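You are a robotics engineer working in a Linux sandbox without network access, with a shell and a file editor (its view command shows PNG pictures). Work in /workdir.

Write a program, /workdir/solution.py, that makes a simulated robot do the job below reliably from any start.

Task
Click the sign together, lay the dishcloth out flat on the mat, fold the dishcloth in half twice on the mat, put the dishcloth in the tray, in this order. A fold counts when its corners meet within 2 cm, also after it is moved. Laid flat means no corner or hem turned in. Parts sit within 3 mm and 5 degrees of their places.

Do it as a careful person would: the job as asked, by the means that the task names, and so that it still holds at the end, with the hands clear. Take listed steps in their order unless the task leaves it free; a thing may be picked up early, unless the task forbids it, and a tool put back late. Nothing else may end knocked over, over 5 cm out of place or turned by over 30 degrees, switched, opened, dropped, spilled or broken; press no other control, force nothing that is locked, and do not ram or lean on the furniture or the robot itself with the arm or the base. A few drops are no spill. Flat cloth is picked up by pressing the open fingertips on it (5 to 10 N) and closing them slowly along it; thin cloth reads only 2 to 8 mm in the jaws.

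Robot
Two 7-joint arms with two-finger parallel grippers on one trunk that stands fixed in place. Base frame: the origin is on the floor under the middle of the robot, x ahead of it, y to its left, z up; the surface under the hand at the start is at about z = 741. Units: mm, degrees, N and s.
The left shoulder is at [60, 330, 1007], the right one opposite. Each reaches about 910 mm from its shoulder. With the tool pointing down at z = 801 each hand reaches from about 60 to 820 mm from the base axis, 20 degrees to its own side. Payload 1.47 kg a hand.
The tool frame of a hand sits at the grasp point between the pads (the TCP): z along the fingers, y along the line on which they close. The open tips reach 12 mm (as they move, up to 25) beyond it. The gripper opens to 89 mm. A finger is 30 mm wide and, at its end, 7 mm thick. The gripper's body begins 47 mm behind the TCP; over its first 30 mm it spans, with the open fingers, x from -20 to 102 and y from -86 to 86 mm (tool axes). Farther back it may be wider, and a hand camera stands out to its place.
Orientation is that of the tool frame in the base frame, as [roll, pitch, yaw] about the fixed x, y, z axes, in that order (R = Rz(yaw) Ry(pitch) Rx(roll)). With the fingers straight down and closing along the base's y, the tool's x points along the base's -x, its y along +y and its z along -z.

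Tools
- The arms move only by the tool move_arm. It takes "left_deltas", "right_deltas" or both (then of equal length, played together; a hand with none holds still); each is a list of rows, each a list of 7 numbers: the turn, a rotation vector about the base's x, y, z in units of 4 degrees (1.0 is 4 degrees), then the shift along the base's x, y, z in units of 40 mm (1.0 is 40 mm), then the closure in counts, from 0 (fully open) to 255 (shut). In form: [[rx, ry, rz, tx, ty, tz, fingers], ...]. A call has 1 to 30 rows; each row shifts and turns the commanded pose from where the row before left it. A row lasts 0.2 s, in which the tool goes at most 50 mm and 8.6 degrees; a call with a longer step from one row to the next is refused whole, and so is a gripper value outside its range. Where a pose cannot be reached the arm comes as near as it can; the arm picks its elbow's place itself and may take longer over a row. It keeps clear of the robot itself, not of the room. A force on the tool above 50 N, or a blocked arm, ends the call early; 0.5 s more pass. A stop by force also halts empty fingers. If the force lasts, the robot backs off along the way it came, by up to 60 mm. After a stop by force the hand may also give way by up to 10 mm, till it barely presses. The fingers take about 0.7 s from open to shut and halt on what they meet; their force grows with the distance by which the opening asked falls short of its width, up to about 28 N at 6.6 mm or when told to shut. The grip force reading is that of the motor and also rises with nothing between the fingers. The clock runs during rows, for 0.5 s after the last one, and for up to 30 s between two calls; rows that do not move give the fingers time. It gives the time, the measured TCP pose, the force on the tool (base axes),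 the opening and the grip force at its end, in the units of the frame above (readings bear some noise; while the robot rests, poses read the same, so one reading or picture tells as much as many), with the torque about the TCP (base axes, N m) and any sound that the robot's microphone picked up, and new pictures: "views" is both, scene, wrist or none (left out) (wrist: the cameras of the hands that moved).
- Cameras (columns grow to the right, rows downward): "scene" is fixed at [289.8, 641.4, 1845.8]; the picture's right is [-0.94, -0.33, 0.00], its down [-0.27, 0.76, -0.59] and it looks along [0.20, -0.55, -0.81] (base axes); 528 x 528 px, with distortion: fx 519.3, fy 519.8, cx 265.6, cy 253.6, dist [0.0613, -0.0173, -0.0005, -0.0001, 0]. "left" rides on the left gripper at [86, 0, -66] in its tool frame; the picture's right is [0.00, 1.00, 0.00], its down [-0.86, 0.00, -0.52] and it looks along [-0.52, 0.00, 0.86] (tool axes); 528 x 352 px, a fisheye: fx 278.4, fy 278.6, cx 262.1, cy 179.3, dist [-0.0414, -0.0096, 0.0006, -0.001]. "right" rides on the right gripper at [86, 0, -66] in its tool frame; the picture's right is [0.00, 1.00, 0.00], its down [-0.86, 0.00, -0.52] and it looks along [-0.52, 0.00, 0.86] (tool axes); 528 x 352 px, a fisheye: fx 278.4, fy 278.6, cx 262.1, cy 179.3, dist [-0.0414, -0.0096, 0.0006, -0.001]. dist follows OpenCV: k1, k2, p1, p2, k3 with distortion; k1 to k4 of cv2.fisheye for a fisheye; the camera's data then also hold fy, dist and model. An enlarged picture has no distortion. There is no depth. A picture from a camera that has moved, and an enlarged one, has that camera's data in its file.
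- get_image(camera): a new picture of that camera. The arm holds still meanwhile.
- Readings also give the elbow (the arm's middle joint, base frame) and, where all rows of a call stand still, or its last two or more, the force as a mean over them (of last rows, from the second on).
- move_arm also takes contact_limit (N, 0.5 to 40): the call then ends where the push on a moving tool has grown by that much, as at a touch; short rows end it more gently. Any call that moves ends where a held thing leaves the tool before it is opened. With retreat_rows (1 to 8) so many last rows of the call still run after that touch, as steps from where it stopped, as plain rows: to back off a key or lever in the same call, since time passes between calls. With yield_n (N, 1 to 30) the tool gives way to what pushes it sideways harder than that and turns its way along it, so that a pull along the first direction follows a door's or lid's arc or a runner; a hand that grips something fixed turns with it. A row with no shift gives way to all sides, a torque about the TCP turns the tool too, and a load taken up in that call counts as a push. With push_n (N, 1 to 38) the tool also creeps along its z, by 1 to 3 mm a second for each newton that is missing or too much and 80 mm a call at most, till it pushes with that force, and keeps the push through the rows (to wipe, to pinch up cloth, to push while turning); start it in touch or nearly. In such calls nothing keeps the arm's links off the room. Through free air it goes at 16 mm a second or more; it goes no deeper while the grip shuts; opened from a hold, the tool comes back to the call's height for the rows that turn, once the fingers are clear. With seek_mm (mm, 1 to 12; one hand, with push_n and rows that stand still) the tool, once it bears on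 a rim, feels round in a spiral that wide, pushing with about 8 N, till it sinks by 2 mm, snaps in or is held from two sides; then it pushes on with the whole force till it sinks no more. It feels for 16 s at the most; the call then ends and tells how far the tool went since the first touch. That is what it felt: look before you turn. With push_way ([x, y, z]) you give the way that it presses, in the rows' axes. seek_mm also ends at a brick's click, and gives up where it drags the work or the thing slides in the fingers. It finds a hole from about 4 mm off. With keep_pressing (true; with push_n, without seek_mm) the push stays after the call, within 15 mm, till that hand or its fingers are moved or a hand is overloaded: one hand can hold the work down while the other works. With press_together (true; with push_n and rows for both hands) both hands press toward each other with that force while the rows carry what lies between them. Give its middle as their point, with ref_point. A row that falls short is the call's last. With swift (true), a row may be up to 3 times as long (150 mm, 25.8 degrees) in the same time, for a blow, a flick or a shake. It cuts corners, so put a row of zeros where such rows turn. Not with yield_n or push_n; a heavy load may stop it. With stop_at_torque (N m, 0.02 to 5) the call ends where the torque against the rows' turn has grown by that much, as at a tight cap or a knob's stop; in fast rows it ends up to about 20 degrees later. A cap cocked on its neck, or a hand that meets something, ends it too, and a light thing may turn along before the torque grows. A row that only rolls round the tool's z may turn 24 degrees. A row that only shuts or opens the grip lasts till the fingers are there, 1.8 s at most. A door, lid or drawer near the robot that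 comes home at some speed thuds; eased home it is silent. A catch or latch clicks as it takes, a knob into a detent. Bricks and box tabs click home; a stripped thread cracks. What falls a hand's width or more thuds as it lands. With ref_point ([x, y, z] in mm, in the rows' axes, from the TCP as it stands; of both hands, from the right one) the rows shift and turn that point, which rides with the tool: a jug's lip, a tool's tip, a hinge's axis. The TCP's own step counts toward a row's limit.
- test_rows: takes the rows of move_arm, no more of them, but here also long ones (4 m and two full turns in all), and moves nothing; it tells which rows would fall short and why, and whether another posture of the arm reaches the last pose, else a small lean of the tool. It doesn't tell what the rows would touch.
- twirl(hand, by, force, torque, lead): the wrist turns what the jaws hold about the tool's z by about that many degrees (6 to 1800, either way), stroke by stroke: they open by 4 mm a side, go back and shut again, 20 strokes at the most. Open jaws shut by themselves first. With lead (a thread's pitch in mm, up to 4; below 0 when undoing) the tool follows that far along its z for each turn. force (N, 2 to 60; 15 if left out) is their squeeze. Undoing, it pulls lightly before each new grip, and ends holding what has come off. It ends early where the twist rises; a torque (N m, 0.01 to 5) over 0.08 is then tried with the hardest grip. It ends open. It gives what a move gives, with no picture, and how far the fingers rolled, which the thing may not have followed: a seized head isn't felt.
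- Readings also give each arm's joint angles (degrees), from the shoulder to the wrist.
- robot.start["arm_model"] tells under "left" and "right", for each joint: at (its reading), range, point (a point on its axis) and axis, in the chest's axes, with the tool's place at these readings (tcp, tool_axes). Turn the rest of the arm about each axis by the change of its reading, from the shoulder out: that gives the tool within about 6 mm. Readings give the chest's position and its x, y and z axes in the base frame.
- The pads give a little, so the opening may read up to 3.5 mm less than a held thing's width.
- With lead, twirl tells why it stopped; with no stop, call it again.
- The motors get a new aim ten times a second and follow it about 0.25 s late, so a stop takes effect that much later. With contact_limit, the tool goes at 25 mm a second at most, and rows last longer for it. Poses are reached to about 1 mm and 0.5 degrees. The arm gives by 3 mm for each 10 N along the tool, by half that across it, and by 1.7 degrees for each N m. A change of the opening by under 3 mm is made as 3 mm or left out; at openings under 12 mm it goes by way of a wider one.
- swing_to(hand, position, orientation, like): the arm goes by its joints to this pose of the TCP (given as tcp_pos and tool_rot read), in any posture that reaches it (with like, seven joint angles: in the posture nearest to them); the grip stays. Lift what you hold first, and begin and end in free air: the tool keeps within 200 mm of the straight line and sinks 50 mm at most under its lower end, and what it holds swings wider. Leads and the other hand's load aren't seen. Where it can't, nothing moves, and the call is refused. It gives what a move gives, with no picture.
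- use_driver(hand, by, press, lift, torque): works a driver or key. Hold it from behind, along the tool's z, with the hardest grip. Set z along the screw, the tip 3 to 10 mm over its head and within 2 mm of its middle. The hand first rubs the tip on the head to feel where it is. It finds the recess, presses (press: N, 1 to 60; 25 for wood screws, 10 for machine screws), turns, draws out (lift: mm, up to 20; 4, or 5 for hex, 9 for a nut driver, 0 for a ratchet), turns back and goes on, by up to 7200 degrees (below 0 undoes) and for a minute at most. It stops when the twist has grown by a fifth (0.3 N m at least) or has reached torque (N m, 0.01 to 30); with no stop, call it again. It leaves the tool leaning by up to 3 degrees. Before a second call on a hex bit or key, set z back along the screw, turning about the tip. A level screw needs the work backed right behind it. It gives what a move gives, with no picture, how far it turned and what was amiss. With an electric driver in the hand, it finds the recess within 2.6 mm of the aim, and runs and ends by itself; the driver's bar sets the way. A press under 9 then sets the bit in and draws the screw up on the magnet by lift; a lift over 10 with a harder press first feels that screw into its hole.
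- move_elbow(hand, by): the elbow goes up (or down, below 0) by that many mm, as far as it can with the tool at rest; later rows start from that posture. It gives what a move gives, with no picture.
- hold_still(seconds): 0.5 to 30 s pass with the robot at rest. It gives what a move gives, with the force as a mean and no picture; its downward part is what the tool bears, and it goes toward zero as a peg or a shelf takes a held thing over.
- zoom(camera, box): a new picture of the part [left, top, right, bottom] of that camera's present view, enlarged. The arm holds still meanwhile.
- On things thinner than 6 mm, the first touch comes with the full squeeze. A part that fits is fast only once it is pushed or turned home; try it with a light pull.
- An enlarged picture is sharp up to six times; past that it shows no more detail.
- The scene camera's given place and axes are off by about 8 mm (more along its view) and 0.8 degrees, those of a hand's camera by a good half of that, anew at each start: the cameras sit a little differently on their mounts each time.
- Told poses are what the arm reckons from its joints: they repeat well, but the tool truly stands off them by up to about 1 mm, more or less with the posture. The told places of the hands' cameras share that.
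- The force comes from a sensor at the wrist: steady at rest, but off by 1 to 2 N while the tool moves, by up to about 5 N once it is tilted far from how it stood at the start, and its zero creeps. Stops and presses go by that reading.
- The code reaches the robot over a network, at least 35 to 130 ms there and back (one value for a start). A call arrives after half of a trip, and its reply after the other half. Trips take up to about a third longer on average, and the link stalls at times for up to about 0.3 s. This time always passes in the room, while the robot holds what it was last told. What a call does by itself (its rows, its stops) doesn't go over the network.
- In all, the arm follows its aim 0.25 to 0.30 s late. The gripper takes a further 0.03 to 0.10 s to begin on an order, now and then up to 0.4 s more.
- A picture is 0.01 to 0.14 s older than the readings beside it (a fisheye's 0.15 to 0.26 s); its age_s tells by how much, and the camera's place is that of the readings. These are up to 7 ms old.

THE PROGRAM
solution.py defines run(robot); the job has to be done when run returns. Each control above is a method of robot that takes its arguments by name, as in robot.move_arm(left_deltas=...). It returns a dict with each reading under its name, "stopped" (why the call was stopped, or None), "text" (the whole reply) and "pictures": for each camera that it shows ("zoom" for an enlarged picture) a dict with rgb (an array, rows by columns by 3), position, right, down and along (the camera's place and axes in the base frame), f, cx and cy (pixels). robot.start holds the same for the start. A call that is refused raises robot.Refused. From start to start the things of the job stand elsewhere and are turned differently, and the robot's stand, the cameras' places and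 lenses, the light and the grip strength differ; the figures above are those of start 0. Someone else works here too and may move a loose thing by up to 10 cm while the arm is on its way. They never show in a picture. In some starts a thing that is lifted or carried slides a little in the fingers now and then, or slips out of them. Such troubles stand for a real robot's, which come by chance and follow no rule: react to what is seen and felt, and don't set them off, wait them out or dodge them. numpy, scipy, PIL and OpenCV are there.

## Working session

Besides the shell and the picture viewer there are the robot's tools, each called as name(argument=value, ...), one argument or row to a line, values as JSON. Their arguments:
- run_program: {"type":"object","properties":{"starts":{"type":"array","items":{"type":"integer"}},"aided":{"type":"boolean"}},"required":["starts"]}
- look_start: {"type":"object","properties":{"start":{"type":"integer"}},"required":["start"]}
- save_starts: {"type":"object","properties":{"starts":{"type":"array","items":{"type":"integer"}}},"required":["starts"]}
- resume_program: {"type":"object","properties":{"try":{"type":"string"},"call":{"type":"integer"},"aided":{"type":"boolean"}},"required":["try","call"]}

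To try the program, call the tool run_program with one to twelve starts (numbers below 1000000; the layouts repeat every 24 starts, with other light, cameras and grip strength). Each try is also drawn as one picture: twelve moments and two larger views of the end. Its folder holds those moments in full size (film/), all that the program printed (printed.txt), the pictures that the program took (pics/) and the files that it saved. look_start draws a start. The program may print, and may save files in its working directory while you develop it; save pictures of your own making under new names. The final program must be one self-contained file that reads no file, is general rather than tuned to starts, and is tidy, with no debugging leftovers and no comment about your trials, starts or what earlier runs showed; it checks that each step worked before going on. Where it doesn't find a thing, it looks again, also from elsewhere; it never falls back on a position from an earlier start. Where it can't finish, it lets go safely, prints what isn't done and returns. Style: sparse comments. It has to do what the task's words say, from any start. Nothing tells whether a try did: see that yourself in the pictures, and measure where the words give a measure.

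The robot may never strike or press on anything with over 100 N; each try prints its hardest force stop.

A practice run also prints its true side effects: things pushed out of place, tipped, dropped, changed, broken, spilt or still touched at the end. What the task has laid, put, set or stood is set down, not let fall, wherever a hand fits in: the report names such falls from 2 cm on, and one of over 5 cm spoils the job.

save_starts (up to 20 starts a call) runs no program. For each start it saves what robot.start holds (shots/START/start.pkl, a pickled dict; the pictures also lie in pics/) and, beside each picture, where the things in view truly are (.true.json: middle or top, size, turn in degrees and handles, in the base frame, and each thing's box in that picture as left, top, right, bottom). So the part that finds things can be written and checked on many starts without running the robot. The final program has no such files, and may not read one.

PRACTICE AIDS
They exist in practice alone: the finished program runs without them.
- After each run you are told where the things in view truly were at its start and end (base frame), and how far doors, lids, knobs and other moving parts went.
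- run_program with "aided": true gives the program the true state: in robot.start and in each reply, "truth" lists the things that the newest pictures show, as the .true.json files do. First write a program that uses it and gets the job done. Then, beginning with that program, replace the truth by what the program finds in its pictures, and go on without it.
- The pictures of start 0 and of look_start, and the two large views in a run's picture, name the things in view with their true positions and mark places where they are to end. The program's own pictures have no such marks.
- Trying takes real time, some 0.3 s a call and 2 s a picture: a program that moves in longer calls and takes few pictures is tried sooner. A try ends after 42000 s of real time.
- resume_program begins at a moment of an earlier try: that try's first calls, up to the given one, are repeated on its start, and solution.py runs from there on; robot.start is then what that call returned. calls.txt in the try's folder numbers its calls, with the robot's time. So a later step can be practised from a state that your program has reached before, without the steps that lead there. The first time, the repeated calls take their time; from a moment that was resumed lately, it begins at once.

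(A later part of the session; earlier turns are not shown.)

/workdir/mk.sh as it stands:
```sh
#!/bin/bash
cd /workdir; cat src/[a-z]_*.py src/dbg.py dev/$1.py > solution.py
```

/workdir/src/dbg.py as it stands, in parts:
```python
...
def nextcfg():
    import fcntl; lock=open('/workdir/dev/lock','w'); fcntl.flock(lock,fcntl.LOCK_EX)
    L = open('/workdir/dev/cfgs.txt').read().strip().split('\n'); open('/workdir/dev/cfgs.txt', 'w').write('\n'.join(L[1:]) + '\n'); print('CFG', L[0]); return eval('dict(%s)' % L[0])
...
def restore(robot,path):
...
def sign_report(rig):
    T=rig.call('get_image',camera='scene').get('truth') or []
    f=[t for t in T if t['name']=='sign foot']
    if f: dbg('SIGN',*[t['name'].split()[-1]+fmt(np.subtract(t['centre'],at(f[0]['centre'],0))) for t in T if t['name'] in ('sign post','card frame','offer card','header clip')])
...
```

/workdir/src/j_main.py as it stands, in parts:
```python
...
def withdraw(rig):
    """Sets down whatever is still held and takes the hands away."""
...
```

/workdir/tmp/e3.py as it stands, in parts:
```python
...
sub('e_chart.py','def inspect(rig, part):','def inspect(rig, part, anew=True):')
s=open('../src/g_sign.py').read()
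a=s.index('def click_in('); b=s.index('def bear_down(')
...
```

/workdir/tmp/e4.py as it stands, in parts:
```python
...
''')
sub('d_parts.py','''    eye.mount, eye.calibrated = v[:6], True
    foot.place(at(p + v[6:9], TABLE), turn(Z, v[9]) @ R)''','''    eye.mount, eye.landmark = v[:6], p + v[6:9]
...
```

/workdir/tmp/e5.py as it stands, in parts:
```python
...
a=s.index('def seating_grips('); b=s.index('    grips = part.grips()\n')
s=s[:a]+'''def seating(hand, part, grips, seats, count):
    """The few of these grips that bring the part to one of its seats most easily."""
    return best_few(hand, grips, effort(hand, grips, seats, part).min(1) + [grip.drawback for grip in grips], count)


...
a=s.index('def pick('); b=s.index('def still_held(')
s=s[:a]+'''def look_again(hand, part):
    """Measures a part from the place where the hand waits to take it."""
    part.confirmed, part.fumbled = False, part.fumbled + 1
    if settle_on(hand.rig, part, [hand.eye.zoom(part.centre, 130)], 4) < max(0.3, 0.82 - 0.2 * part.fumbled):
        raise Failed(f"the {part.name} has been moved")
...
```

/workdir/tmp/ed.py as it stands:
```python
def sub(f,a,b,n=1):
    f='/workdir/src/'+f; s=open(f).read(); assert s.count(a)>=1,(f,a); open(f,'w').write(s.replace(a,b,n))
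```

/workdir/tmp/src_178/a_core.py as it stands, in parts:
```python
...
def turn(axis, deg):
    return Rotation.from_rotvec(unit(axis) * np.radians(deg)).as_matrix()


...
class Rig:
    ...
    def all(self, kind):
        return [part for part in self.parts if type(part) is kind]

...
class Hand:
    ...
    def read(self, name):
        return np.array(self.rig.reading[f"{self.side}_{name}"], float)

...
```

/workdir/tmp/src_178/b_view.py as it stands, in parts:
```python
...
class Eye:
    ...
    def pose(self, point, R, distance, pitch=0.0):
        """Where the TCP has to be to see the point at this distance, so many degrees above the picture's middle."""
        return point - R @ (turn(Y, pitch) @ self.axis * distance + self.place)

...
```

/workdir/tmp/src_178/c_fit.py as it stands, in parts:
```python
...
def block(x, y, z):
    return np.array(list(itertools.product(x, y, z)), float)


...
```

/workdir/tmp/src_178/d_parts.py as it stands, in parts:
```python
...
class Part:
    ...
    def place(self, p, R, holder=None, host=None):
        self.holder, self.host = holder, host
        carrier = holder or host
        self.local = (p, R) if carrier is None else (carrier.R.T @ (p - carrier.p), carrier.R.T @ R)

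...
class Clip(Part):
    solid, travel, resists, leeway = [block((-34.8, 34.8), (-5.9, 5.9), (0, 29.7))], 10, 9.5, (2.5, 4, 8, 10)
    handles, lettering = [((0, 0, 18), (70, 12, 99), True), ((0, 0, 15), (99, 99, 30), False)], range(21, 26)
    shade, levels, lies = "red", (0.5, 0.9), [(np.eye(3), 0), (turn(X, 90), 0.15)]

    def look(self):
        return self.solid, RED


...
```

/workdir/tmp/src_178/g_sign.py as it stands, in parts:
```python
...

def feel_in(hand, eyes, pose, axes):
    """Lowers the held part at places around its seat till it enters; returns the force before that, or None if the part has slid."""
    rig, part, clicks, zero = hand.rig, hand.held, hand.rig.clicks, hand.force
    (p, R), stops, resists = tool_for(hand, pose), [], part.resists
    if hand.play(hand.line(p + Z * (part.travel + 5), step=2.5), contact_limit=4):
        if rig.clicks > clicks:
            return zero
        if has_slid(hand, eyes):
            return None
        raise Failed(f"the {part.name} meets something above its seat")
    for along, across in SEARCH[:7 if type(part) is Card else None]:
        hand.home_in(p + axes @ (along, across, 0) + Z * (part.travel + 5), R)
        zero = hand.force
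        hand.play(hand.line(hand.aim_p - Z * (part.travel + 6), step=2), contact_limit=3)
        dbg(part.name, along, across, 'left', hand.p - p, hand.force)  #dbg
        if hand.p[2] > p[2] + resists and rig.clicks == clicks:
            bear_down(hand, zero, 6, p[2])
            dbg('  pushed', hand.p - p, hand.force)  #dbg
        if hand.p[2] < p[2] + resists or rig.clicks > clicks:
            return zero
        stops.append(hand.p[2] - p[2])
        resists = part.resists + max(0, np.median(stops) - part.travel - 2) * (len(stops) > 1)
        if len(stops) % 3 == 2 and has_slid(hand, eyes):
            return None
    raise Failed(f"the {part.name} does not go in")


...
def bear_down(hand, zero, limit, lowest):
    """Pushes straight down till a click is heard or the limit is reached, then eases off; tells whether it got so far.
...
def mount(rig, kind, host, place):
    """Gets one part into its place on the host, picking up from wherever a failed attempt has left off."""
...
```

```bash
cd /workdir; rm -f tmp/a.png; grep -n "^#424 STOP" runs/181_start266/log.txt; python3 - <<'E'
import cv2,numpy as np
ims=[cv2.resize(cv2.imread(f'runs/181_start266/m{k}.jpg'),(440,440)) for k in (138,139,159,163,165,190,191,192,198)]
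cv2.imwrite('tmp/a.png',np.vstack([np.hstack(ims[i:i+3]) for i in (0,3,6)]))
E
grep -h -A14 "^#[0-9]* clip .* left" runs/18[01]_start2*/log.txt | cut -c1-100 | grep -v "meas\|rec\|near" | awk '{printf "%s | ", $0} /^--/{print ""}' | sed 's/  */ /g' | cut -c1-700 | head -20
```

```text
152:#424 STOP stopped in row 2 (left hand): the arm was blocked; the commanded pose is now the measured one ('l', [714.7, 7.6, 920.0], [-179.2, -30.1, -90.0], [0.2, 0.0, 2.9], [0.03, 0.04, -0.05], [12.0, 50.0, 12.0, 59.0, 22.0, 63.0, -79.0]) ('r', [543.3, -19.7, 971.8], [-180.0, -77.8, 6.8], [-1.0, 0.3, -0.5], [0.0, -0.1, -0.06], [52.0, 27.0, 1.0, 131.0, 52.0, -64.0, -18.0])
#361 clip 0 0 left [0.62 0.19 5.67] [ 0.2 1. -0.5] | #362 [-0.9 -0.2 -0.4] [ 0.8 -0.4 4. ] | #363 [-0.2 -0.1 -0.2] [1.1 0.2 7.5] | #364 [-0.6 -0.2 -1.3] [ 0.9 -0.5 10. ] | #365 [-0.6 -0.1 -2.4] [ 1.7 -0.2 12.4] | #366 [-0.7 0. -5.5] [ 1.6 -0.9 12.6] | #367 [-0.3 -0.2 -6.9] [ 1.1 -1. 13.6] | #368 [ 0.1 0.1 -6.7] [ 0. 0.4 18.9] | #369 [ 0.2 0.1 -6.7] [ 0.3 -0.3 21.9] | #370 [-0.1 0.1 -6.7] [-0.1 -0.2 26. ] | #371 [ 0.5 0. -6.7] [ 0.4 -0.2 28.5] | #372 [ 0.3 -0.1 -6.7] [-0.2 0.5 32.9] | #373 [-0.4 0. -6.9] [ 0. 0.2 36.4] | #374 [ 0.4 1.2 -6.9] [0.3 0.6 2.6] stopped in row 2 (left hand): the arm was blocked; the com | -- | 
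#379 clip 0 0 left [0.33 0.25 6.23] [0.4 0.1 1.1] | #380 [ 0.3 0.1 -0.2] [ 0.2 -0.1 4.1] | #381 [-0.9 0.1 -0.5] [0. 0.1 7.5] | #382 [-0.3 0. -1.6] [0. 0. 9.5] | #383 [-1.3 0.4 -3.1] [ 0.5 -0.6 11.4] | #384 [-1.2 0.5 -4.7] [ 0.1 -0.4 13. ] | #385 [-1.6 0.7 -7.3] [ 0.9 -0.1 13.6] | #386 [-1.2 1. -7.4] [ 0.4 -0.1 17.3] | #387 [-0.9 1. -7.4] [-0.1 0.7 20.5] | #388 [-0.6 1.1 -7.4] [ 0. -0.1 24. ] | #389 [-0.8 1.1 -7.5] [-0.2 0.4 28.2] | #390 [-1. 1. -7.6] [ 0.4 -0.3 30.2] | #391 [ 0.5 0.7 -7.2] [-0.4 1.1 34.9] | #392 [ 0.5 1.2 -7.4] [-0.2 0.6 2.4] stopped in row 2 (left hand): the arm was blocked; the | -- | 
#362 clip 0 0 left [ 0.41 -0.25 6.46] [-0.3 -0.2 0.9] | #363 [-0.7 0.1 -0.2] [ 0.2 -0.1 3.8] | #364 [-0.5 0.2 -0.4] [-0.1 -0.3 8.1] | #365 [-0.5 0.2 -1.3] [ 0.1 0.2 10.9] | #366 [-1.1 0.2 -2.5] [-0.2 0.2 13.2] | #367 [-0.5 0. -3. ] [-0.1 -0.1 16.5] | #368 [-1.5 -0.2 -5.9] [ 0. 0.5 16.1] | #369 [-1.4 0.2 -7. ] [ 0.5 0.1 19.5] | #370 [-1.3 0.1 -7.1] [ 0.4 1.4 23. ] | #371 [-1. 0. -7.5] [ 0.3 0. 26.3] | #372 [-0.4 -0.2 -7.7] [ 0.2 -0.3 31. ] | #373 [ 0. -0.2 -7.7] [-0.4 0.3 34. ] | #374 [-0.4 -0.3 -7.8] [ 0.3 0.1 37. ] | #375 [ 0. -0.1 -8.9] [-0.1 -0.3 40.8] | -- | 
#301 clip 0 0 left [ 0.86 -0.32 5.92] [-0.4 0. 1.2] | #302 [-1.2 0.4 0.1] [-0.2 -0.2 3.6] | #303 [-1.1 0.5 -0.1] [-0.3 0.3 7.3] | #304 [-1. 0.6 -1.2] [-0.7 0. 9.6] | #305 [-1.7 0.7 -2.4] [ 0.2 -0.3 11.3] | #306 [-1.8 0.7 -5.7] [ 1. -0.7 11.8] | #307 [-1.6 0.8 -7.1] [ 0.2 -0.1 14.2] | #308 [-0.9 0.8 -7.1] [-0.3 0.1 17.2] | #309 [-0.5 0.9 -7.1] [-0.5 -0.1 21.5] | #310 [-0.6 0.9 -7.2] [-0.3 0.5 24.7] | #311 [-0.7 1. -7.4] [-0.3 0.5 27.9] | #312 [-0.6 0.8 -7.5] [-0.7 0.9 30.8] | #313 [-0.5 0.7 -7.5] [-0.8 0.4 34.7] | #314 [ 0.1 0.5 -7.1] [-0.4 0.3 2.3] stopped in row 2 (left hand): the arm was blocked; the | -- | 
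#334 clip 0 0 left [ 0.94 -0.66 6.46] [-0.1 0.2 0. ] | #335 [-1.7 0.2 0.4] [ 0.5 -0.8 3.2] | #336 [-0.4 0.2 -0.3] [ 0.2 -0.1 7.6] | #337 [-0.4 0.4 -1.3] [ 0.2 -0.4 10. ] | #338 [-1.3 0. -2.3] [ 0. -0.8 12.4] | #339 [-1.8 0.2 -5.7] [ 1.6 -0.7 12.2] | #340 [-0.9 0.5 -6.5] [-0.1 -0.5 15.4] | #341 [ 0.1 0.5 -6.7] [-0.1 0.6 19.6] | #342 [-0.3 0.5 -6.7] [ 0.1 1. 22.4] | #343 [ 0. 0.4 -6.7] [ 0.4 0.4 26.4] | #344 [-0.2 0.4 -6.8] [ 0.4 0. 29.9] | #345 [-0.3 0.4 -7.6] [ 0.1 -0.5 33.4] | #346 [-0.1 0.4 -7.2] [ 0. 0.6 37.8] | -- | 
#463 clip 0 0 left [-0.02 -0.27 6.85] [ 0.6 -0.5 1. ] | #464 [-0.6 0.2 0.1] [ 0.3 -0.1 4.2] | #465 [-0.3 -0.1 -1.1] [0.1 0. 7.7] | #466 [-1.3 0. -2.2] [ 0. -0.2 9.7] | #467 [-0.9 0.2 -4.5] [ 0.1 -0.1 11. ] | #468 [-0.7 0.3 -6.9] [-0.1 0.3 13. ] | #469 [-1.2 0.3 -6.9] [-0.4 0.3 16.5] | #470 [-0.4 0.3 -6.9] [-0.4 0.5 20.7] | #471 [-0.2 0.2 -6.9] [-0.2 0.2 24.3] | #472 [-0.8 0.2 -7. ] [-0.3 -0.3 29. ] | #473 [-0.9 0.2 -7. ] [-0.3 0.2 32.3] | #474 [-0.7 0.2 -7. ] [-0.9 0. 35.9] | #475 [ 0. 0.2 -6.9] [-0.4 0.5 40.1] | -- | 
#347 clip 0 0 left [ 0.65 -0.19 5.3 ] [0.2 0.7 1.2] | #348 [-1. 0.1 -0.1] [ 0.2 -0.1 3.9] | #349 [-0.6 -0.1 -0.9] [0.2 0.6 7.1] | #350 [-0.3 0.1 -2.2] [ 0.2 -0.2 9.8] | #351 [-1.5 0.2 -4.4] [ 0.4 0. 11. ] | #352 [-0.9 0.4 -7.1] [ 0.2 -0.7 12.4] | #353 [-0.3 0.5 -7.1] [-0.1 0.1 16.5] | #354 [-0.6 0.6 -7.2] [-0.2 -0.1 19.8] | #355 [-0.5 0.5 -6.8] [-0.3 0.9 24.6] | #356 [-0.6 0.5 -6.8] [ 0.1 0.9 29.1] | #357 [-0.3 0.5 -6.8] [-0.4 0.5 32.4] | #358 [-0.2 0.5 -6.8] [-1.7 1.8 37.6] | #368 check clip 0.91 -3.6 | -- | 
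#400 clip 0 0 left [ 0.62 -0.51 6.31] [0.1 0.2 1. ] | #401 [-1. 0.1 0.3] [0. 0. 4.1] | #402 [-0.7 0. 0.3] [-0.1 0. 8.4] | #403 [-1.1 0. -0.5] [ 0. 0. 11.3] | #404 [-1. 0.2 -1.7] [ 0.2 0.3 13.9] | #405 [-0.9 0. -2.5] [ 0. -0.3 16.9] | #406 [-1.4 0.1 -6.1] [ 0.3 -0.2 17. ] | #407 [-1.4 0.1 -6.2] [ 0.2 -0.8 20.3] | #408 [-1. 0. -6.3] [ 0. -0.6 24. ] | #409 [-1. 0.1 -6.6] [-0.2 -0.4 28.3] | #410 [-0.2 0.3 -6.8] [-0.4 0.7 32. ] | #411 [-0.5 0.3 -6.8] [-0.4 1. 34.9] | #412 [-0.4 0.2 -6.9] [-0.5 0.7 39.4] | -- | 
#602 clip 0 0 left [-0.12 0.54 6.61] [0.4 0.6 0.4] | #603 [-0.9 0. -0.1] [ 0.1 -0.3 3. ] | #604 [-0.3 -0.1 -0.3] [ 0. -0.2 7.1] | #605 [-0.5 0.1 -0.4] [ 0.1 -0.5 9.5] | #606 [-1. -0.1 -1.5] [ 0.2 -1.4 12.1] | #607 [-0.6 0.1 -2.4] [ 0.3 -0.8 14.5] | #608 [-1.1 0.1 -4.5] [-0.1 -0.3 15.4] | #609 [-1.5 0.2 -6.6] [ 0.3 -1.2 17.2] | #610 [-1.3 0.3 -6.6] [ 0.4 -0.9 19.8] | #611 [-0.3 0.4 -7.3] [-0.2 0.2 22.6] | #612 [-0.8 0.5 -7.3] [ 0.2 -0.2 26.5] | #613 [-0.4 0.6 -7.5] [-0.3 0.3 29.2] | #614 [-0.4 0.6 -7.6] [-0.2 0.1 32.9] | #615 [ 1.1 0.7 -6.9] [-0.1 0.6 2.1] stopped in row 2 (left hand): the arm was blocked; the | -- | 
#357 clip 0 0 left [ 0.44 -0.02 7.15] [0.4 0.3 1.7] | #358 [-0.8 0.2 -0.3] [ 0. -0.3 3.4] | #359 [-0.5 0.4 -0.9] [ 0. -0.1 6.9] | #360 [-1. 0.1 -2.3] [ 0.1 -0.2 8.3] | #361 [-1.4 0.4 -5.2] [ 1.1 -0.8 9.2] | #362 [-1.2 0.6 -6.8] [ 0.2 0.5 11. ] | #363 [-1.5 0.7 -7.2] [ 1. -0.2 14.5] | #364 [-0.4 0.7 -7.2] [-0.2 -0.2 18.1] | #365 [-0.5 0.7 -7.7] [ 0.2 -0.2 22. ] | #366 [-1. 0.7 -7.9] [ 0.2 0.3 25. ] | #367 [-0.6 0.5 -8. ] [ 0.1 0.8 28. ] | #368 [-0.3 0.4 -7.9] [-0.1 0. 32. ] | #369 [ 0. 0.2 -7.9] [-0.6 0.4 35.1] | #370 [ 0.1 0.5 -7.4] [-0.2 0.2 3.3] stopped in row 2 (left hand): the arm was blocked; the | -- | 
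#323 clip 0 0 left [ 0.22 -0.32 6.5 ] [-0.6 -0.3 1.3] | #324 [-0.9 0.4 -0.7] [ 0.2 -0.5 4. ] | #325 [-0.7 0.4 -0.8] [-0.1 0.2 7.1] | #326 [-0.3 0.5 -1.6] [-0.2 0. 11.1] | #327 [-0.7 0.2 -3.1] [ 0. 0.2 13.5] | #328 [-1.2 0.3 -5.7] [-0.1 0.4 13.9] | #329 [-1.8 0.2 -7.2] [ 0.3 0.5 16. ] | #330 [-0.7 0.6 -7.6] [-0.1 -0.4 20. ] | #331 [-0.7 0.5 -7.4] [ 0. -0.5 24.9] | #332 [-0.4 0.5 -7.4] [-0.4 -0.4 28.1] | #333 [-0.2 0.5 -7.5] [-0.5 0.4 32.7] | #334 [-0.2 0.5 -7.6] [-0.4 -0.2 35.9] | #335 [-0.1 0.4 -7.7] [-0.6 0.5 40.3] | -- | 
#399 clip 0 0 left [0.09 0.33 6.58] [ 0.3 -0.1 0.9] | #400 [-0.6 0.2 -0.1] [-0.1 -0.1 3.5] | #401 [-0.7 0.3 -0.6] [-0.1 0. 7.5] | #402 [-1.6 0.4 -2.3] [-0.1 -0.1 9.6] | #403 [-1.9 0.4 -4.3] [ 0.6 -0.5 8.3] | #404 [-1.3 0.6 -7.1] [ 0. 0.1 11.9] | #405 [-0.5 0.5 -7. ] [ 0. 0.3 15.1] | #406 [-1. 0.5 -7.2] [ 0. 0.3 18.8] | #407 [-0.9 0.5 -7.4] [-0.2 0.6 23.2] | #408 [-0.5 0.8 -7.9] [-0.2 -0.1 26.2] | #409 [-0.2 0.7 -8. ] [-0.1 0.6 29.1] | #410 [ 0.2 0.6 -7.9] [-0.2 0.8 33.7] | #411 [ 0. 0.5 -7.9] [-0.2 0.9 36.7] | #412 [ 0.4 1. -7.8] [-0.7 0.4 2.9] stopped in row 2 (left hand): the arm was blocked; the | -- | 
#380 clip 0 0 left [0.05 0.27 8.28] [0.4 0.1 0.8] | #381 [-0.6 0. -0.2] [ 0.3 -0.3 4.4] | #382 [-0.3 0.3 -0.4] [ 0.1 -0.3 7.2] | #383 [-0.1 0.8 -0.4] [ 0.5 -0.2 10.2] | #384 [-0.5 0.7 -0.5] [ 0.7 -0.5 13.9] | #385 [-0.4 0.8 -0.6] [ 0.7 -0.2 16.8] | #386 [ 0.2 0.6 -0.6] [ 0. 0.6 20.5] | #387 [-0.1 0.7 -0.6] [ 0.9 -0.1 23.3] | #388 [ 0.2 0.7 -0.7] [-0.1 0.5 27.4] | #389 [ 0. 0.7 -0.7] [ 0.4 0. 30.1] | #390 [ 0.1 0.6 -0.8] [-0.2 0.2 33.1] | #391 [ 1.1 1.7 -0.2] [-0.3 0. 2.3] stopped in row 2 (left hand): the arm was blocked; the | #403 press left [-0.13 0.21 2.18] right 15 | #404 [-0.8 -0.1 0. ] [0. 0. 3.4] | -- | 
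#331 clip 0 0 left [ 0.19 -0.3 6.13] [0.1 0. 0.9] | #332 [-1.2 0.1 -0.5] [ 0.1 -0.4 3.9] | #333 [-0.7 0.2 -0.7] [-0.1 0. 7.9] | #334 [-1.1 0.2 -1.3] [-0.1 -0.6 9.9] | #335 [-0.9 0.5 -2.3] [ 0. 0.1 12.4] | #336 [-0.7 0.4 -3.7] [ 0. -0.2 14. ] | #337 [-1.3 0.4 -6.1] [ 0. 0. 15.9] | #338 [-1.5 0.4 -6.9] [ 0.4 -1.1 17.5] | #339 [-1. 0.5 -7.3] [ 0.2 0. 21.4] | #340 [-0.5 0.6 -7.5] [ 0.1 -0.1 24. ] | #341 [-0.5 0.8 -7.8] [-0.4 0.1 28.3] | #342 [-0.4 0.6 -7.8] [-0.3 1.1 30.9] | #343 [-0.7 0.6 -7.9] [-0.2 -0.3 33.7] | #344 [ 0.4 0.9 -8. ] [-0.5 0.6 2.4] stopped in row 2 (left hand): the arm was blocked; the | -- | 
#361 clip 0 0 left [ 0.57 -0.12 6.53] [0.7 0.3 1.2] | #362 [-0.8 0.2 -0.2] [ 0.2 -1. 3.8] | #363 [-0.8 0.5 -1.5] [ 0.3 -0.9 6.8] | #364 [-0.9 0.1 -3.3] [ 0.3 -0.4 8.4] | #365 [-1.2 0.4 -5.6] [ 0.7 -0.2 8.7] | #366 [-0.5 0.6 -7.2] [ 0.4 -0.2 10.9] | #367 [-0.9 0.6 -7.2] [ 1.2 -1. 14.4] | #368 [-0.5 0.7 -7.7] [ 0.7 -0.8 16.8] | #369 [-0.4 0.5 -7.8] [ 0.1 -0.1 20.6] | #370 [-0.1 0.3 -7.9] [-0.5 1. 24.6] | #371 [-0.5 0.3 -7.9] [ 0.5 -0.9 27.5] | #372 [-0.2 0.2 -8. ] [-0.4 0.1 31.5] | #373 [-0.6 0.2 -8. ] [ 0.4 -0.2 34.1] | #374 [ 0.5 0.4 -7.6] [-0.8 0.2 3. ] stopped in row 2 (left hand): the arm was blocked; the | -- | 
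#413 clip 0 0 left [ 0.22 -0.18 8. ] [ 0.2 -0.4 1.5] | #414 [-0.8 -0.3 0.1] [0.1 0. 3.4] | #415 [-1.2 -0.1 -0.1] [0.2 0. 7.9] | #416 [-0.5 -0.1 -0.2] [ 0.5 0.2 10.6] | #417 [-0.7 0.1 -0.3] [ 0.5 0. 13.5] | #418 [ 0.2 0.6 -0.5] [ 0.5 -0.2 17. ] | #419 [ 0.1 0.9 -0.6] [ 0.7 -0.4 20.2] | #420 [ 0.3 0.9 -0.7] [ 0.4 0.4 24. ] | #421 [-0.1 1. -0.7] [ 0.9 -0.1 26.1] | #422 [ 0.2 0.9 -0.8] [ 0. 0.4 30.3] | #423 [ 0.4 0.7 -0.8] [ 0.6 0.6 32.7] | #424 [1. 1.3 0. ] [-0.2 0.2 2.4] stopped in row 2 (left hand): the arm was blocked; the com | #436 press left [ 0.31 -0.44 -2.69] left 15 | #437 [-1. 0.5 -3. ] [ 0.6 -0.4 -0.2] | 
```

View /workdir/tmp/a.png

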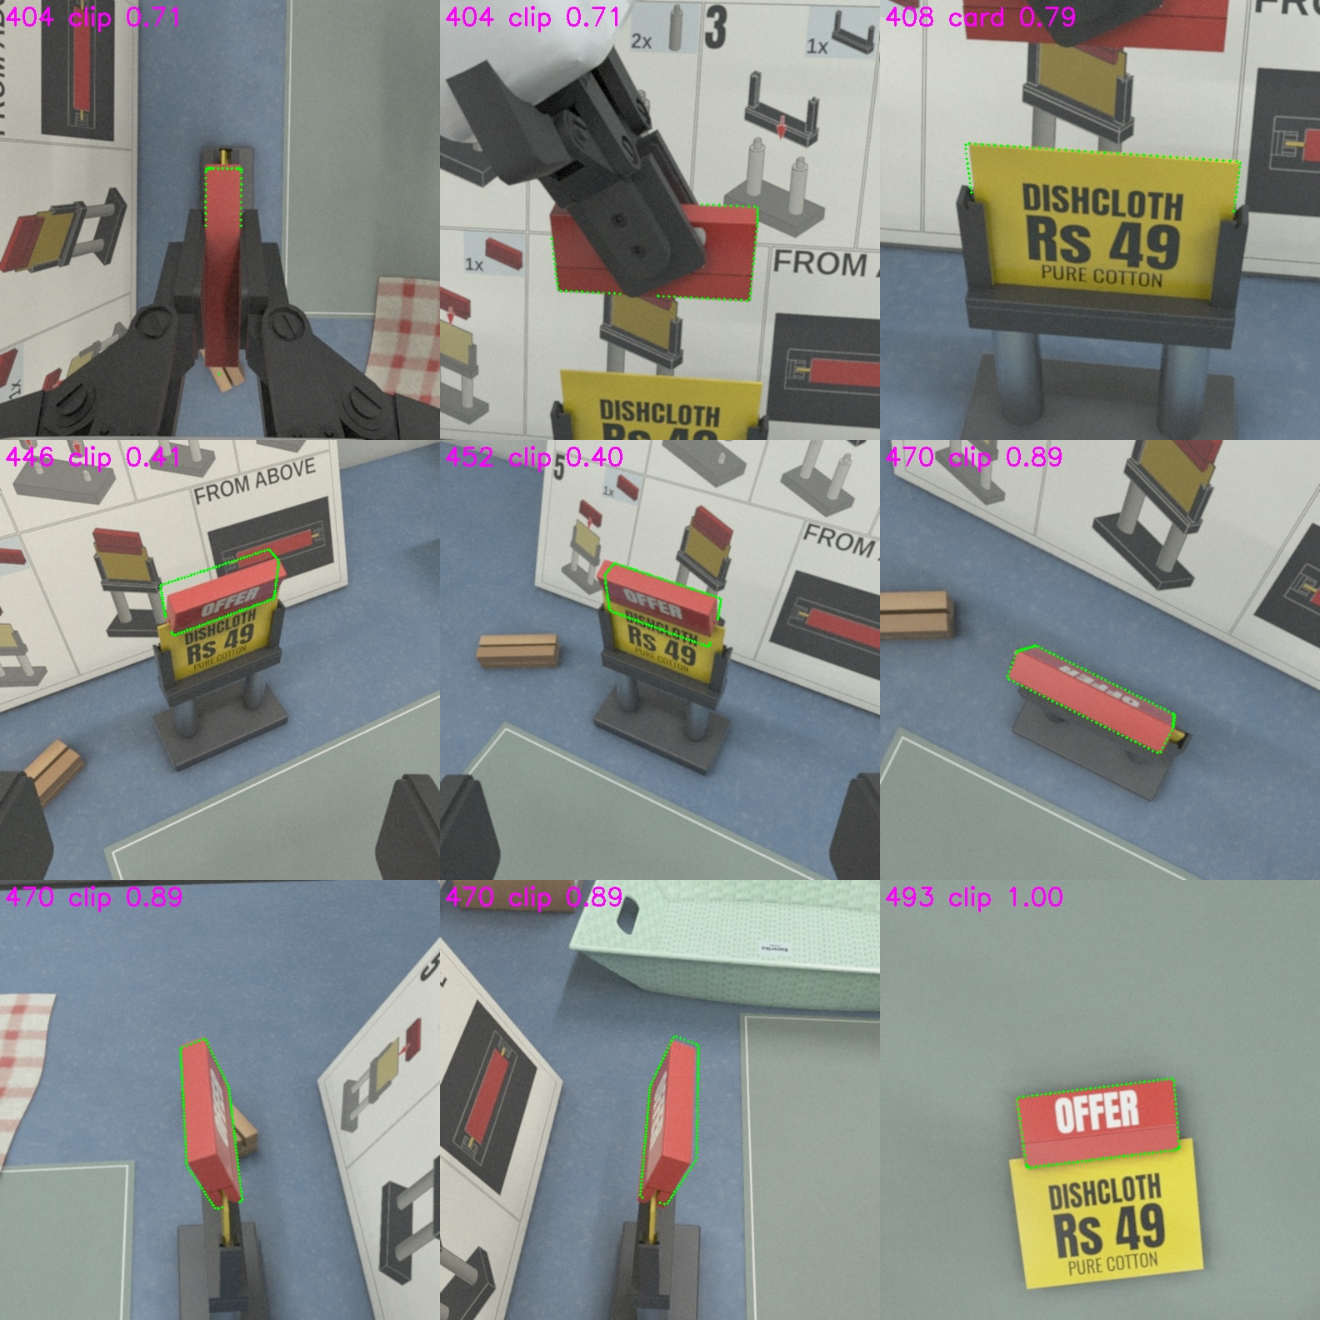

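```bash
cd /workdir; cat > tmp/clipstat.py <<'E'
import glob,re,numpy as np
rows=[]
for f in sorted(glob.glob('runs/1[4-9]*/log.txt')):
    L=open(f).read().split('\n')
    for i,l in enumerate(L):
        m=re.match(r'#\d+ clip (\S+) (\S+) left \[(.*?)\]',l)
        if not m: continue
        z0=float(m[3].split()[2]); tr=[]
        for k in L[i+1:]:
            q=re.match(r'#\d+ {5,}\[(.*?)\] \[(.*?)\]',k)
            if q: tr.append((float(q[1].split()[2]),float(q[2].split()[2])))
            elif 'STOP' not in k and 'pushed' not in k: break
        tr=np.array(tr)
        if not len(tr): print(f,l); continue
        sunk=tr[:,0]<-4
        rows.append((f.split('/')[1],m[1],m[2],z0,tr[:sunk.argmax()+1,1].max() if sunk.any() else -1,z0+tr[:,0].min()))
print(len(rows))
for r in rows:
    if r[4]<0 or r[4]>18 or r[2]!='0' or r[5]>1.5: print(r)
a=np.array([r[3:] for r in rows if r[4]>0]); print(np.percentile(a,[0,5,50,95,100],axis=0))
E
python3 tmp/clipstat.py
```

```text
134
('146_start76', '0', '0', 9.69, -1, np.float64(8.49))
('147_start146', '0', '0', 14.0, -1, np.float64(13.5))
('147_start146', '0', '1', 13.8, -1, np.float64(13.600000000000001))
('147_start146', '0', '-1', 13.9, -1, np.float64(13.6))
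('147_start146', '1.3', '0', 13.9, -1, np.float64(13.6))
('147_start146', '-1.3', '0', 13.9, -1, np.float64(13.700000000000001))
('147_start146', '0', '2', 13.7, -1, np.float64(13.7))
('147_start146', '0', '-2', 13.8, -1, np.float64(13.700000000000001))
('147_start146', '0', '0', 13.82, -1, np.float64(13.42))
('147_start146', '0', '1', 13.72, -1, np.float64(13.32))
('147_start146', '0', '-1', 13.52, -1, np.float64(13.32))
('147_start146', '1.3', '0', 13.62, -1, np.float64(13.02))
('147_start146', '-1.3', '0', 13.52, -1, np.float64(13.219999999999999))
('147_start146', '0', '2', 13.72, -1, np.float64(13.32))
('147_start146', '0', '-2', 13.42, -1, np.float64(13.22))
('147_start146', '0', '0', 13.29, -1, np.float64(12.79))
('147_start146', '0', '1', 13.19, -1, np.float64(12.99))
('147_start146', '0', '-1', 13.19, -1, np.float64(13.09))
('147_start146', '1.3', '0', 12.99, -1, np.float64(12.89))
('147_start146', '-1.3', '0', 13.19, -1, np.float64(12.99))
('147_start146', '0', '2', 13.09, -1, np.float64(12.79))
('147_start146', '0', '-2', 13.09, -1, np.float64(12.79))
('147_start146', '0', '0', 12.97, -1, np.float64(12.57))
('147_start146', '0', '1', 12.87, -1, np.float64(12.569999999999999))
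('147_start146', '0', '-1', 12.77, -1, np.float64(12.57))
('147_start146', '1.3', '0', 12.77, -1, np.float64(12.57))
('147_start146', '-1.3', '0', 12.87, -1, np.float64(12.67))
('147_start146', '0', '2', 12.67, -1, np.float64(12.47))
('147_start146', '0', '-2', 12.37, -1, np.float64(11.969999999999999))
('147_start148', '0', '0', 10.16, np.float64(12.5), np.float64(2.96))
('147_start149', '0', '0', 6.09, np.float64(18.9), np.float64(-0.8100000000000005))
('155_start157', '0', '0', 11.91, -1, np.float64(11.41))
('155_start157', '0', '1', 12.21, -1, np.float64(11.610000000000001))
('155_start157', '0', '-1', 12.31, -1, np.float64(11.91))
('155_start157', '1.3', '0', 12.31, -1, np.float64(11.51))
('157_start146', '0', '0', 14.27, -1, np.float64(13.77))
('157_start146', '0', '1', 14.07, -1, np.float64(13.97))
('157_start146', '0', '-1', 14.27, -1, np.float64(14.07))
('157_start146', '1.3', '0', 14.37, -1, np.float64(14.069999999999999))
('157_start146', '-1.3', '0', 14.47, -1, np.float64(14.17))
('157_start146', '0', '2', 14.37, -1, np.float64(13.87))
('157_start146', '0', '-2', 14.37, -1, np.float64(13.87))
('157_start146', '0', '3.1', 14.17, -1, np.float64(13.97))
('157_start146', '0', '-3.1', 14.07, -1, np.float64(13.870000000000001))
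('157_start146', '0', '4.2', 14.37, -1, np.float64(13.969999999999999))
('157_start146', '0', '-4.2', 11.87, np.float64(13.9), np.float64(-0.4300000000000015))
('157_start168', '0', '0', 12.16, -1, np.float64(11.86))
('157_start168', '0', '1', 10.46, -1, np.float64(10.46))
('157_start168', '0', '-1', 10.36, -1, np.float64(10.36))
('157_start168', '1.3', '0', 10.36, -1, np.float64(10.26))
('157_start168', '-1.3', '0', 10.46, -1, np.float64(10.16))
('157_start168', '0', '2', 10.16, -1, np.float64(10.16))
('157_start168', '0', '-2', 10.46, -1, np.float64(10.360000000000001))
('157_start168', '0', '3.1', 10.26, -1, np.float64(9.56))
('157_start168', '0', '-3.1', 10.16, -1, np.float64(10.06))
('157_start168', '0', '4.2', 10.06, -1, np.float64(9.860000000000001))
('157_start168', '0', '-4.2', 10.26, -1, np.float64(10.06))
('158_start146', '0', '0', 12.74, -1, np.float64(12.34))
('158_start146', '0', '1', 9.54, np.float64(12.2), np.float64(2.339999999999999))
('158_start168', '0', '0', 6.58, np.float64(18.2), np.float64(-0.1200000000000001))
('181_start242', '0', '0', 8.28, -1, np.float64(7.4799999999999995))
('181_start266', '0', '0', 8.0, -1, np.float64(7.2))
[[ 4.03   7.    -3.66 ]
 [ 4.828  8.38  -2.654]
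 [ 6.46  12.6   -1.14 ]
 [ 8.82  17.42   0.27 ]
 [11.87  18.9    2.96 ]]
```

```bash
cd /workdir/tmp; python3 - <<'E'
from ed import sub
sub('g_sign.py','''def feel_in(hand, eyes, pose, axes):''','''def jaws_part(hand, zero):
    """Whether the clip sinks under a firm push, as it does only with the card's edge right between its jaws."""
    level = hand.p[2] - 3
    bear_down(hand, zero, 24, level - 1)
    return hand.p[2] < level


def feel_in(hand, eyes, pose, axes):''')
sub('g_sign.py','''        if hand.p[2] < p[2] + resists or rig.clicks > clicks:
            return zero
''','''        if rig.clicks > clicks or hand.p[2] < p[2] + resists and (type(part) is not Clip or jaws_part(hand, zero)):
            return zero
''')
sub('d_parts.py','''    solid, travel, resists, leeway = [block((-34.8, 34.8), (-5.9, 5.9), (0, 29.7))], 10, 9.5, (2.5, 4, 8, 10)
''','''    solid, travel, resists, takes, leeway = [block((-34.8, 34.8), (-5.9, 5.9), (0, 29.7))], 10, 9.5, 29, (2.5, 4, 8, 10)
''')
E
cd ..; grep -n "def agreeing_with" -A16 src/b_view.py; grep -n "def home_in" -A14 src/a_core.py; awk '/PLAN clip/{f=1} f' runs/181_start242/log.txt | cut -c1-200 | head -16;  awk '/PLAN clip/{f=1} f' runs/180_start242/log.txt | cut -c1-200 | head -18
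```

```text
57:    def agreeing_with(self, other):
58-        """A copy that, as long as the hand rests, places things near the landmark where the other arm does."""
59-        twin, gap = copy.copy(self), at(other.landmark, TABLE) - self.landmark
60-        twin.mount = self.mount + np.r_[self.hand.R.T @ gap * (norm(gap) < 5), 0, 0, 0]
61-        return twin
62-
63-    def view(self, picture):
64-        return View(picture, self.hand.p, self.hand.R, self.hand.width, self.mount)
65-
66-    def wide(self):
67-        self.hand.rig.settle()
68-        return self.view(self.hand.rig.call("get_image", camera=self.hand.side)["pictures"][self.hand.side])
69-
70-    def zoom(self, point, size):
71-        """An enlarged picture about this many millimetres across."""
72-        hand, lens = self.hand, self.lens.mounted(self.mount)
73-        hand.rig.settle()
409:    def home_in(self, p, R):
410-        """Corrects for the play in the joints."""
411-        self.move(p, R, step=10, rest=2)
412-        if norm(self.p - p) > 0.4:
413-            self.move(self.aim_p + p - self.p, rest=2)
414-
415-    def park(self):
416-        p = np.array([330, self.sign * 600, 1010.0])
417-        if norm(self.p - p) > 20:
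418-            self.go(p, tool(self.outward(p)))
#354 PLAN clip left True
#358   meas m89 clip sup 1.00 [747.1 254.7 754.9] d [-0.4  1.5  0.1] [ 0.  -0.   0.2]
#371   meas m90 clip sup 1.00 [713.7  -1.2 944.5] d [ 0.  -0.9 -1.5] [-0. -0. -0.]
#373   meas m92 foot sup 0.83 [713.9  -0.7 752.3] d [-0.  -0.3 -0. ] [-0.  -0.   0.4]
#375   meas m94 card sup 0.77 [713.1  -0.7 860.6] d [-0.5 -0.  -0.5] [ 0.1 -0.2  0.2]
#375   meas m96 clip sup 1.00 [713.7  -1.1 944.5] d [-0.   0.1  0. ] [-0. -0.  0.]
#375   meas m97 foot sup 0.86 [713.9  -0.7 752.3] d [-0. -0. -0.] [-0. -0.  0.]
#380 clip 0 0 left [0.05 0.27 8.28] [0.4 0.1 0.8]
#381       [-0.6  0.  -0.2] [ 0.3 -0.3  4.4]  
#382       [-0.3  0.3 -0.4] [ 0.1 -0.3  7.2]  
#383       [-0.1  0.8 -0.4] [ 0.5 -0.2 10.2]  
#384       [-0.5  0.7 -0.5] [ 0.7 -0.5 13.9]  
#385       [-0.4  0.8 -0.6] [ 0.7 -0.2 16.8]  
#386       [ 0.2  0.6 -0.6] [ 0.   0.6 20.5]  
#387       [-0.1  0.7 -0.6] [ 0.9 -0.1 23.3]  
#388       [ 0.2  0.7 -0.7] [-0.1  0.5 27.4]  
#354 PLAN clip left True
#358   meas m121 clip sup 1.00 [747.8 254.6 754.9] d [0.5 1.5 0. ] [ 0.  -0.   0.2]
#371   meas m122 clip sup 1.00 [714.2  -0.8 943.7] d [-0.  -0.5 -1. ] [-0.3 -0.  -0.1]
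#373   meas m124 foot sup 0.77 [713.4  -1.3 751.8] d [-0.1 -0.3 -0.1] [-0.   0.  -0.5]
#375   meas m126 card sup 0.92 [713.8  -1.1 860.1] d [ 0. -0.  0.] [-0.2  0.   0.7]
#375   meas m128 clip sup 1.00 [714.2  -0.8 943.7] d [-0. -0.  0.] [ 0. -0. -0.]
#375   meas m129 foot sup 0.72 [713.4  -1.3 751.8] d [-0. -0. -0.] [-0. -0. -0.]
#379 clip 0 0 left [0.33 0.25 6.23] [0.4 0.1 1.1]
#380       [ 0.3  0.1 -0.2] [ 0.2 -0.1  4.1]  
#381       [-0.9  0.1 -0.5] [0.  0.1 7.5]  
#382       [-0.3  0.  -1.6] [0.  0.  9.5]  
#383       [-1.3  0.4 -3.1] [ 0.5 -0.6 11.4]  
#384       [-1.2  0.5 -4.7] [ 0.1 -0.4 13. ]  
#385       [-1.6  0.7 -7.3] [ 0.9 -0.1 13.6]  
#386       [-1.2  1.  -7.4] [ 0.4 -0.1 17.3]  
#387       [-0.9  1.  -7.4] [-0.1  0.7 20.5]  
#388       [-0.6  1.1 -7.4] [ 0.  -0.1 24. ]  
#389       [-0.8  1.1 -7.5] [-0.2  0.4 28.2]  
```

```bash
cd /workdir; wc -c dev/e70.py; grep -n "keep(" src/*.py | cut -c1-160; grep -n "#dbg" src/j_main.py; sed -n 380,388p runs/181_start266/calls.txt; sed -n 348,356p runs/181_start242/calls.txt
```

```text
1 dev/e70.py
src/dbg.py:112:def keep(rig,name='state.pkl'):
src/e_chart.py:418:    if KEEP_HUNT: pickle.dump(dict(kind=kind.__name__, centre=centre, expected=[q.pose for q in expected], views=[[({**v.picture, 'rgb': cv2.
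src/j_main.py:93:        keep(rig); sign_report(rig)  #dbg
22:    dbg('place', fmt(place - rig.mat[0]), round(yaw)); ORDER[:] = [ORDER[i] for i in (1, 2, 3, 0)]  #dbg
29:    report(rig, strip, 'strip')  #dbg
38:    report(rig, quarter, 'quarter'); rig.right.eye.zoom(quarter.p, 260)  #dbg
43:    report(rig, quarter, 'quarter')  #dbg
50:    report(rig, laid, 'tray'); rig.right.eye.zoom(laid.p, 300)  #dbg
93:        keep(rig); sign_report(rig)  #dbg
380 615.0 s swing_to
381 616.2 s swing_to
382 617.6 s hold_still
383 617.7 s zoom
384 620.4 s swing_to
385 621.8 s hold_still
386 621.9 s get_image
387 622.2 s zoom
388 624.2 s move_arm
348 533.2 s swing_to
349 535.9 s swing_to
350 537.8 s move_arm
351 539.8 s swing_to
352 541.2 s hold_still
353 541.3 s get_image
354 541.6 s zoom
355 543.5 s move_arm
356 545.8 s swing_to
```

```bash
cd /workdir; cat > dev/e71.py <<'E'
_feel=feel_in
def feel_in(hand,eyes,pose,axes):
    return _feel(hand,eyes,(pose[0]+X*OFF,pose[1]),axes)
def run(robot):
    global QUIET,OFF
    QUIET=False; OFF=nextcfg()['off']
    rig=restore(robot,'/workdir/runs/181_start266/huntstate470.pkl'); foot=rig.all(Foot)[0]
    for q in rig.all(Post)+rig.all(Frame): q.place(*q.pose,host=foot)
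    card=rig.all(Card)[0]; card.place(*card.pose,host=rig.all(Frame)[0]); rig.uncovered=True
    rig.parts.append(Clip(np.array([749,255,740.]),turn(Z,-138)))
    mount(rig,Clip,card,(0,0,50)); withdraw(rig); sign_report(rig)
E
./mk.sh e71; printf 'off=0\noff=-1\noff=2.3\noff=3.5\n' > dev/cfgs.txt
```

```text
(no output)
```

resume_program(
  try="181_start266",
  call=383,
  aided=true,
)

```text
start 266: the program ran to its end; ended at 700 s after 65 calls; force stops 0; side effects: none; picture: runs/182_start266/film.png
truly, at the start (base frame, mm): card frame middle [746.0, -218.0, 768.0], turned 42.0 degrees; offer card middle [724.0, 163.0, 778.0], turned -62.0 degrees; header clip middle [749.0, 254.0, 755.0], turned -138.0 degrees; sign post middle [667.0, -189.0, 749.0], turned -68.0 degrees; dishcloth middle [449.0, 237.0, 739.0], its own corners [[273.0, 397.0, 711.0], [276.0, 119.0, 690.0], [634.0, 90.0, 742.0], [655.0, 361.0, 741.0]], 95% lying open; mat top [490.0, -100.0, 741.0], turned -90.0 degrees; show tray top [610.0, -449.0, 744.0], turned -94.0 degrees; card block middle [723.0, 162.0, 750.0], turned -62.0 degrees; tray middle [610.0, -449.0, 771.0], turned -94.0 degrees; sign foot middle [715.0, 0.0, 752.0], turned -90.0 degrees
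truly, at the end (base frame, mm): card frame middle [715.0, -1.0, 842.0], turned 90.0 degrees; offer card middle [715.0, -1.0, 860.0], turned -90.0 degrees; header clip middle [714.0, -1.0, 895.0], turned 91.0 degrees; sign post middle [715.0, -32.0, 790.0], turned 4.0 degrees; sign post middle [715.0, 32.0, 790.0], turned -89.0 degrees; dishcloth middle [382.0, 237.0, 721.0], its own corners [[292.0, 395.0, 623.0], [282.0, 119.0, 603.0], [548.0, 83.0, 742.0], [570.0, 363.0, 741.0]], 74% lying open; mat top [490.0, -100.0, 741.0], turned -90.0 degrees; show tray top [610.0, -449.0, 744.0], turned -94.0 degrees; tray middle [610.0, -449.0, 771.0], turned -94.0 degrees
CFG off=0
#7 PLAN clip left True
#34 clip 0 0 left [-0.51  0.26  6.51] [0.3 0.  1.3]
#62   meas m15 foot sup 0.56 [715.2   0.7 752.6] d [1.4 0.6 0. ] [ 0.  -0.  -0.9]
#62   meas m16 foot sup 0.54 [715.2   0.7 752.6] d [0. 0. 0.] [ 0. -0. -0.]
#62 check clip 0.86 -1.9
```

resume_program(
  try="181_start266",
  call=383,
  aided=true,
)

```text
start 266: the program ran to its end; ended at 715 s after 81 calls; force stops 0; side effects: none; picture: runs/183_start266/film.png
truly, at the start (base frame, mm): card frame middle [746.0, -218.0, 768.0], turned 42.0 degrees; offer card middle [724.0, 163.0, 778.0], turned -62.0 degrees; header clip middle [749.0, 254.0, 755.0], turned -138.0 degrees; sign post middle [667.0, -189.0, 749.0], turned -68.0 degrees; dishcloth middle [449.0, 237.0, 739.0], its own corners [[273.0, 397.0, 711.0], [276.0, 119.0, 690.0], [634.0, 90.0, 742.0], [655.0, 361.0, 741.0]], 95% lying open; mat top [490.0, -100.0, 741.0], turned -90.0 degrees; show tray top [610.0, -449.0, 744.0], turned -94.0 degrees; card block middle [723.0, 162.0, 750.0], turned -62.0 degrees;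 tray middle [610.0, -449.0, 771.0], turned -94.0 degrees; sign foot middle [715.0, 0.0, 752.0], turned -90.0 degrees
truly, at the end (base frame, mm): card frame middle [715.0, 0.0, 842.0], turned 91.0 degrees; offer card middle [715.0, 0.0, 860.0], turned -89.0 degrees; header clip middle [716.0, 0.0, 895.0], turned 91.0 degrees; sign post middle [715.0, -32.0, 790.0], turned 4.0 degrees; sign post middle [715.0, 32.0, 790.0], turned -89.0 degrees; dishcloth middle [382.0, 237.0, 721.0], its own corners [[292.0, 395.0, 623.0], [282.0, 119.0, 603.0], [548.0, 83.0, 742.0], [570.0, 363.0, 741.0]], 74% lying open; mat top [490.0, -100.0, 741.0], turned -90.0 degrees; show tray top [610.0, -449.0, 744.0], turned -94.0 degrees; tray middle [610.0, -449.0, 771.0], turned -94.0 degrees
CFG off=-1
#7 PLAN clip left True
#34 clip 0 0 left [ 0.5  -0.52 10.29] [ 0.2 -0.5  1.3]
#38   pushed [-0.8  -0.22  9.99] [0.4 0.  3.2]
#41 clip 0 1 left [-0.7  -0.52  9.99] [0.2 0.2 1.3]
#45   pushed [-1.4  -0.02 10.19] [0.6 0.3 1.7]
#48 slid? 1.04 [-0.  -0.6 -0.9] [ 0.  -0.1 -0. ]
#51 clip 0 -1 left [ 2.   -0.22  6.79] [ 0.1 -0.2  1.3]
#78   meas m17 foot sup 0.60 [715.3   0.6 752.6] d [ 1.8  0.6 -0. ] [ 0.  -0.  -0.3]
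#78   meas m18 foot sup 0.57 [715.4   0.5 752.4] d [ 0.1 -0.1 -0.2] [ 0.  -0.   0.1]
#78 check clip 0.88 -0.5
```

resume_program(
  try="181_start266",
  call=383,
  aided=true,
)

```text
start 266: the program ran to its end; ended at 700 s after 64 calls; force stops 0; side effects: none; picture: runs/184_start266/film.png
truly, at the start (base frame, mm): card frame middle [746.0, -218.0, 768.0], turned 42.0 degrees; offer card middle [724.0, 163.0, 778.0], turned -62.0 degrees; header clip middle [749.0, 254.0, 755.0], turned -138.0 degrees; sign post middle [667.0, -189.0, 749.0], turned -68.0 degrees; dishcloth middle [449.0, 237.0, 739.0], its own corners [[273.0, 397.0, 711.0], [276.0, 119.0, 690.0], [634.0, 90.0, 742.0], [655.0, 361.0, 741.0]], 95% lying open; mat top [490.0, -100.0, 741.0], turned -90.0 degrees; show tray top [610.0, -449.0, 744.0], turned -94.0 degrees; card block middle [723.0, 162.0, 750.0], turned -62.0 degrees; tray middle [610.0, -449.0, 771.0], turned -94.0 degrees; sign foot middle [715.0, 0.0, 752.0], turned -90.0 degrees
truly, at the end (base frame, mm): card frame middle [715.0, -1.0, 842.0], turned 90.0 degrees; offer card middle [716.0, 0.0, 860.0], turned -89.0 degrees; header clip middle [716.0, 0.0, 895.0], turned 91.0 degrees; sign post middle [715.0, -32.0, 790.0], turned 4.0 degrees; sign post middle [715.0, 32.0, 790.0], turned -89.0 degrees; dishcloth middle [382.0, 237.0, 721.0], its own corners [[292.0, 395.0, 623.0], [282.0, 119.0, 603.0], [548.0, 83.0, 742.0], [570.0, 363.0, 741.0]], 74% lying open; mat top [490.0, -100.0, 741.0], turned -90.0 degrees; show tray top [610.0, -449.0, 744.0], turned -94.0 degrees; tray middle [610.0, -449.0, 771.0], turned -94.0 degrees
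CFG off=2.3
#7 PLAN clip left True
#34 clip 0 0 left [0.25 0.17 7.03] [0.2 0.  1.1]
#61   meas m15 foot sup 0.62 [715.3   0.8 752.7] d [1.8 0.8 0. ] [ 0.   0.  -0.5]
#61 check clip 0.88 -0.3
```

```bash
cd /workdir; printf 'off=-0.5\noff=3.0\n' > dev/cfgs.txt
```

```text
(no output)
```

resume_program(
  try="181_start266",
  call=383,
  aided=true,
)

```text
start 266: the program ran to its end; ended at 698 s after 65 calls; force stops 0; side effects: none; picture: runs/185_start266/film.png
truly, at the start (base frame, mm): card frame middle [746.0, -218.0, 768.0], turned 42.0 degrees; offer card middle [724.0, 163.0, 778.0], turned -62.0 degrees; header clip middle [749.0, 254.0, 755.0], turned -138.0 degrees; sign post middle [667.0, -189.0, 749.0], turned -68.0 degrees; dishcloth middle [449.0, 237.0, 739.0], its own corners [[273.0, 397.0, 711.0], [276.0, 119.0, 690.0], [634.0, 90.0, 742.0], [655.0, 361.0, 741.0]], 95% lying open; mat top [490.0, -100.0, 741.0], turned -90.0 degrees; show tray top [610.0, -449.0, 744.0], turned -94.0 degrees; card block middle [723.0, 162.0, 750.0], turned -62.0 degrees; tray middle [610.0, -449.0, 771.0], turned -94.0 degrees; sign foot middle [715.0, 0.0, 752.0], turned -90.0 degrees
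truly, at the end (base frame, mm): card frame middle [714.0, 0.0, 842.0], turned 90.0 degrees; offer card middle [715.0, 1.0, 860.0], turned -90.0 degrees; header clip middle [715.0, 0.0, 895.0], turned 91.0 degrees; sign post middle [715.0, -32.0, 790.0], turned 4.0 degrees; sign post middle [715.0, 32.0, 790.0], turned -90.0 degrees; dishcloth middle [382.0, 237.0, 721.0], its own corners [[292.0, 395.0, 623.0], [282.0, 119.0, 603.0], [548.0, 83.0, 742.0], [570.0, 363.0, 741.0]], 74% lying open; mat top [490.0, -100.0, 741.0], turned -90.0 degrees; show tray top [610.0, -449.0, 744.0], turned -94.0 degrees; tray middle [610.0, -449.0, 771.0], turned -94.0 degrees
CFG off=-0.5
#7 PLAN clip left True
#34 clip 0 0 left [ 0.82 -0.79  6.51] [ 0.3 -0.1  1.9]
#62   meas m15 foot sup 0.59 [715.    1.2 752.8] d [1.4 1.2 0.1] [-0.  -0.  -0.7]
#62   meas m16 foot sup 0.58 [715.    1.2 752.9] d [-0.   0.   0.1] [-0. -0.  0.]
#62 check clip 0.83 -1.1
```

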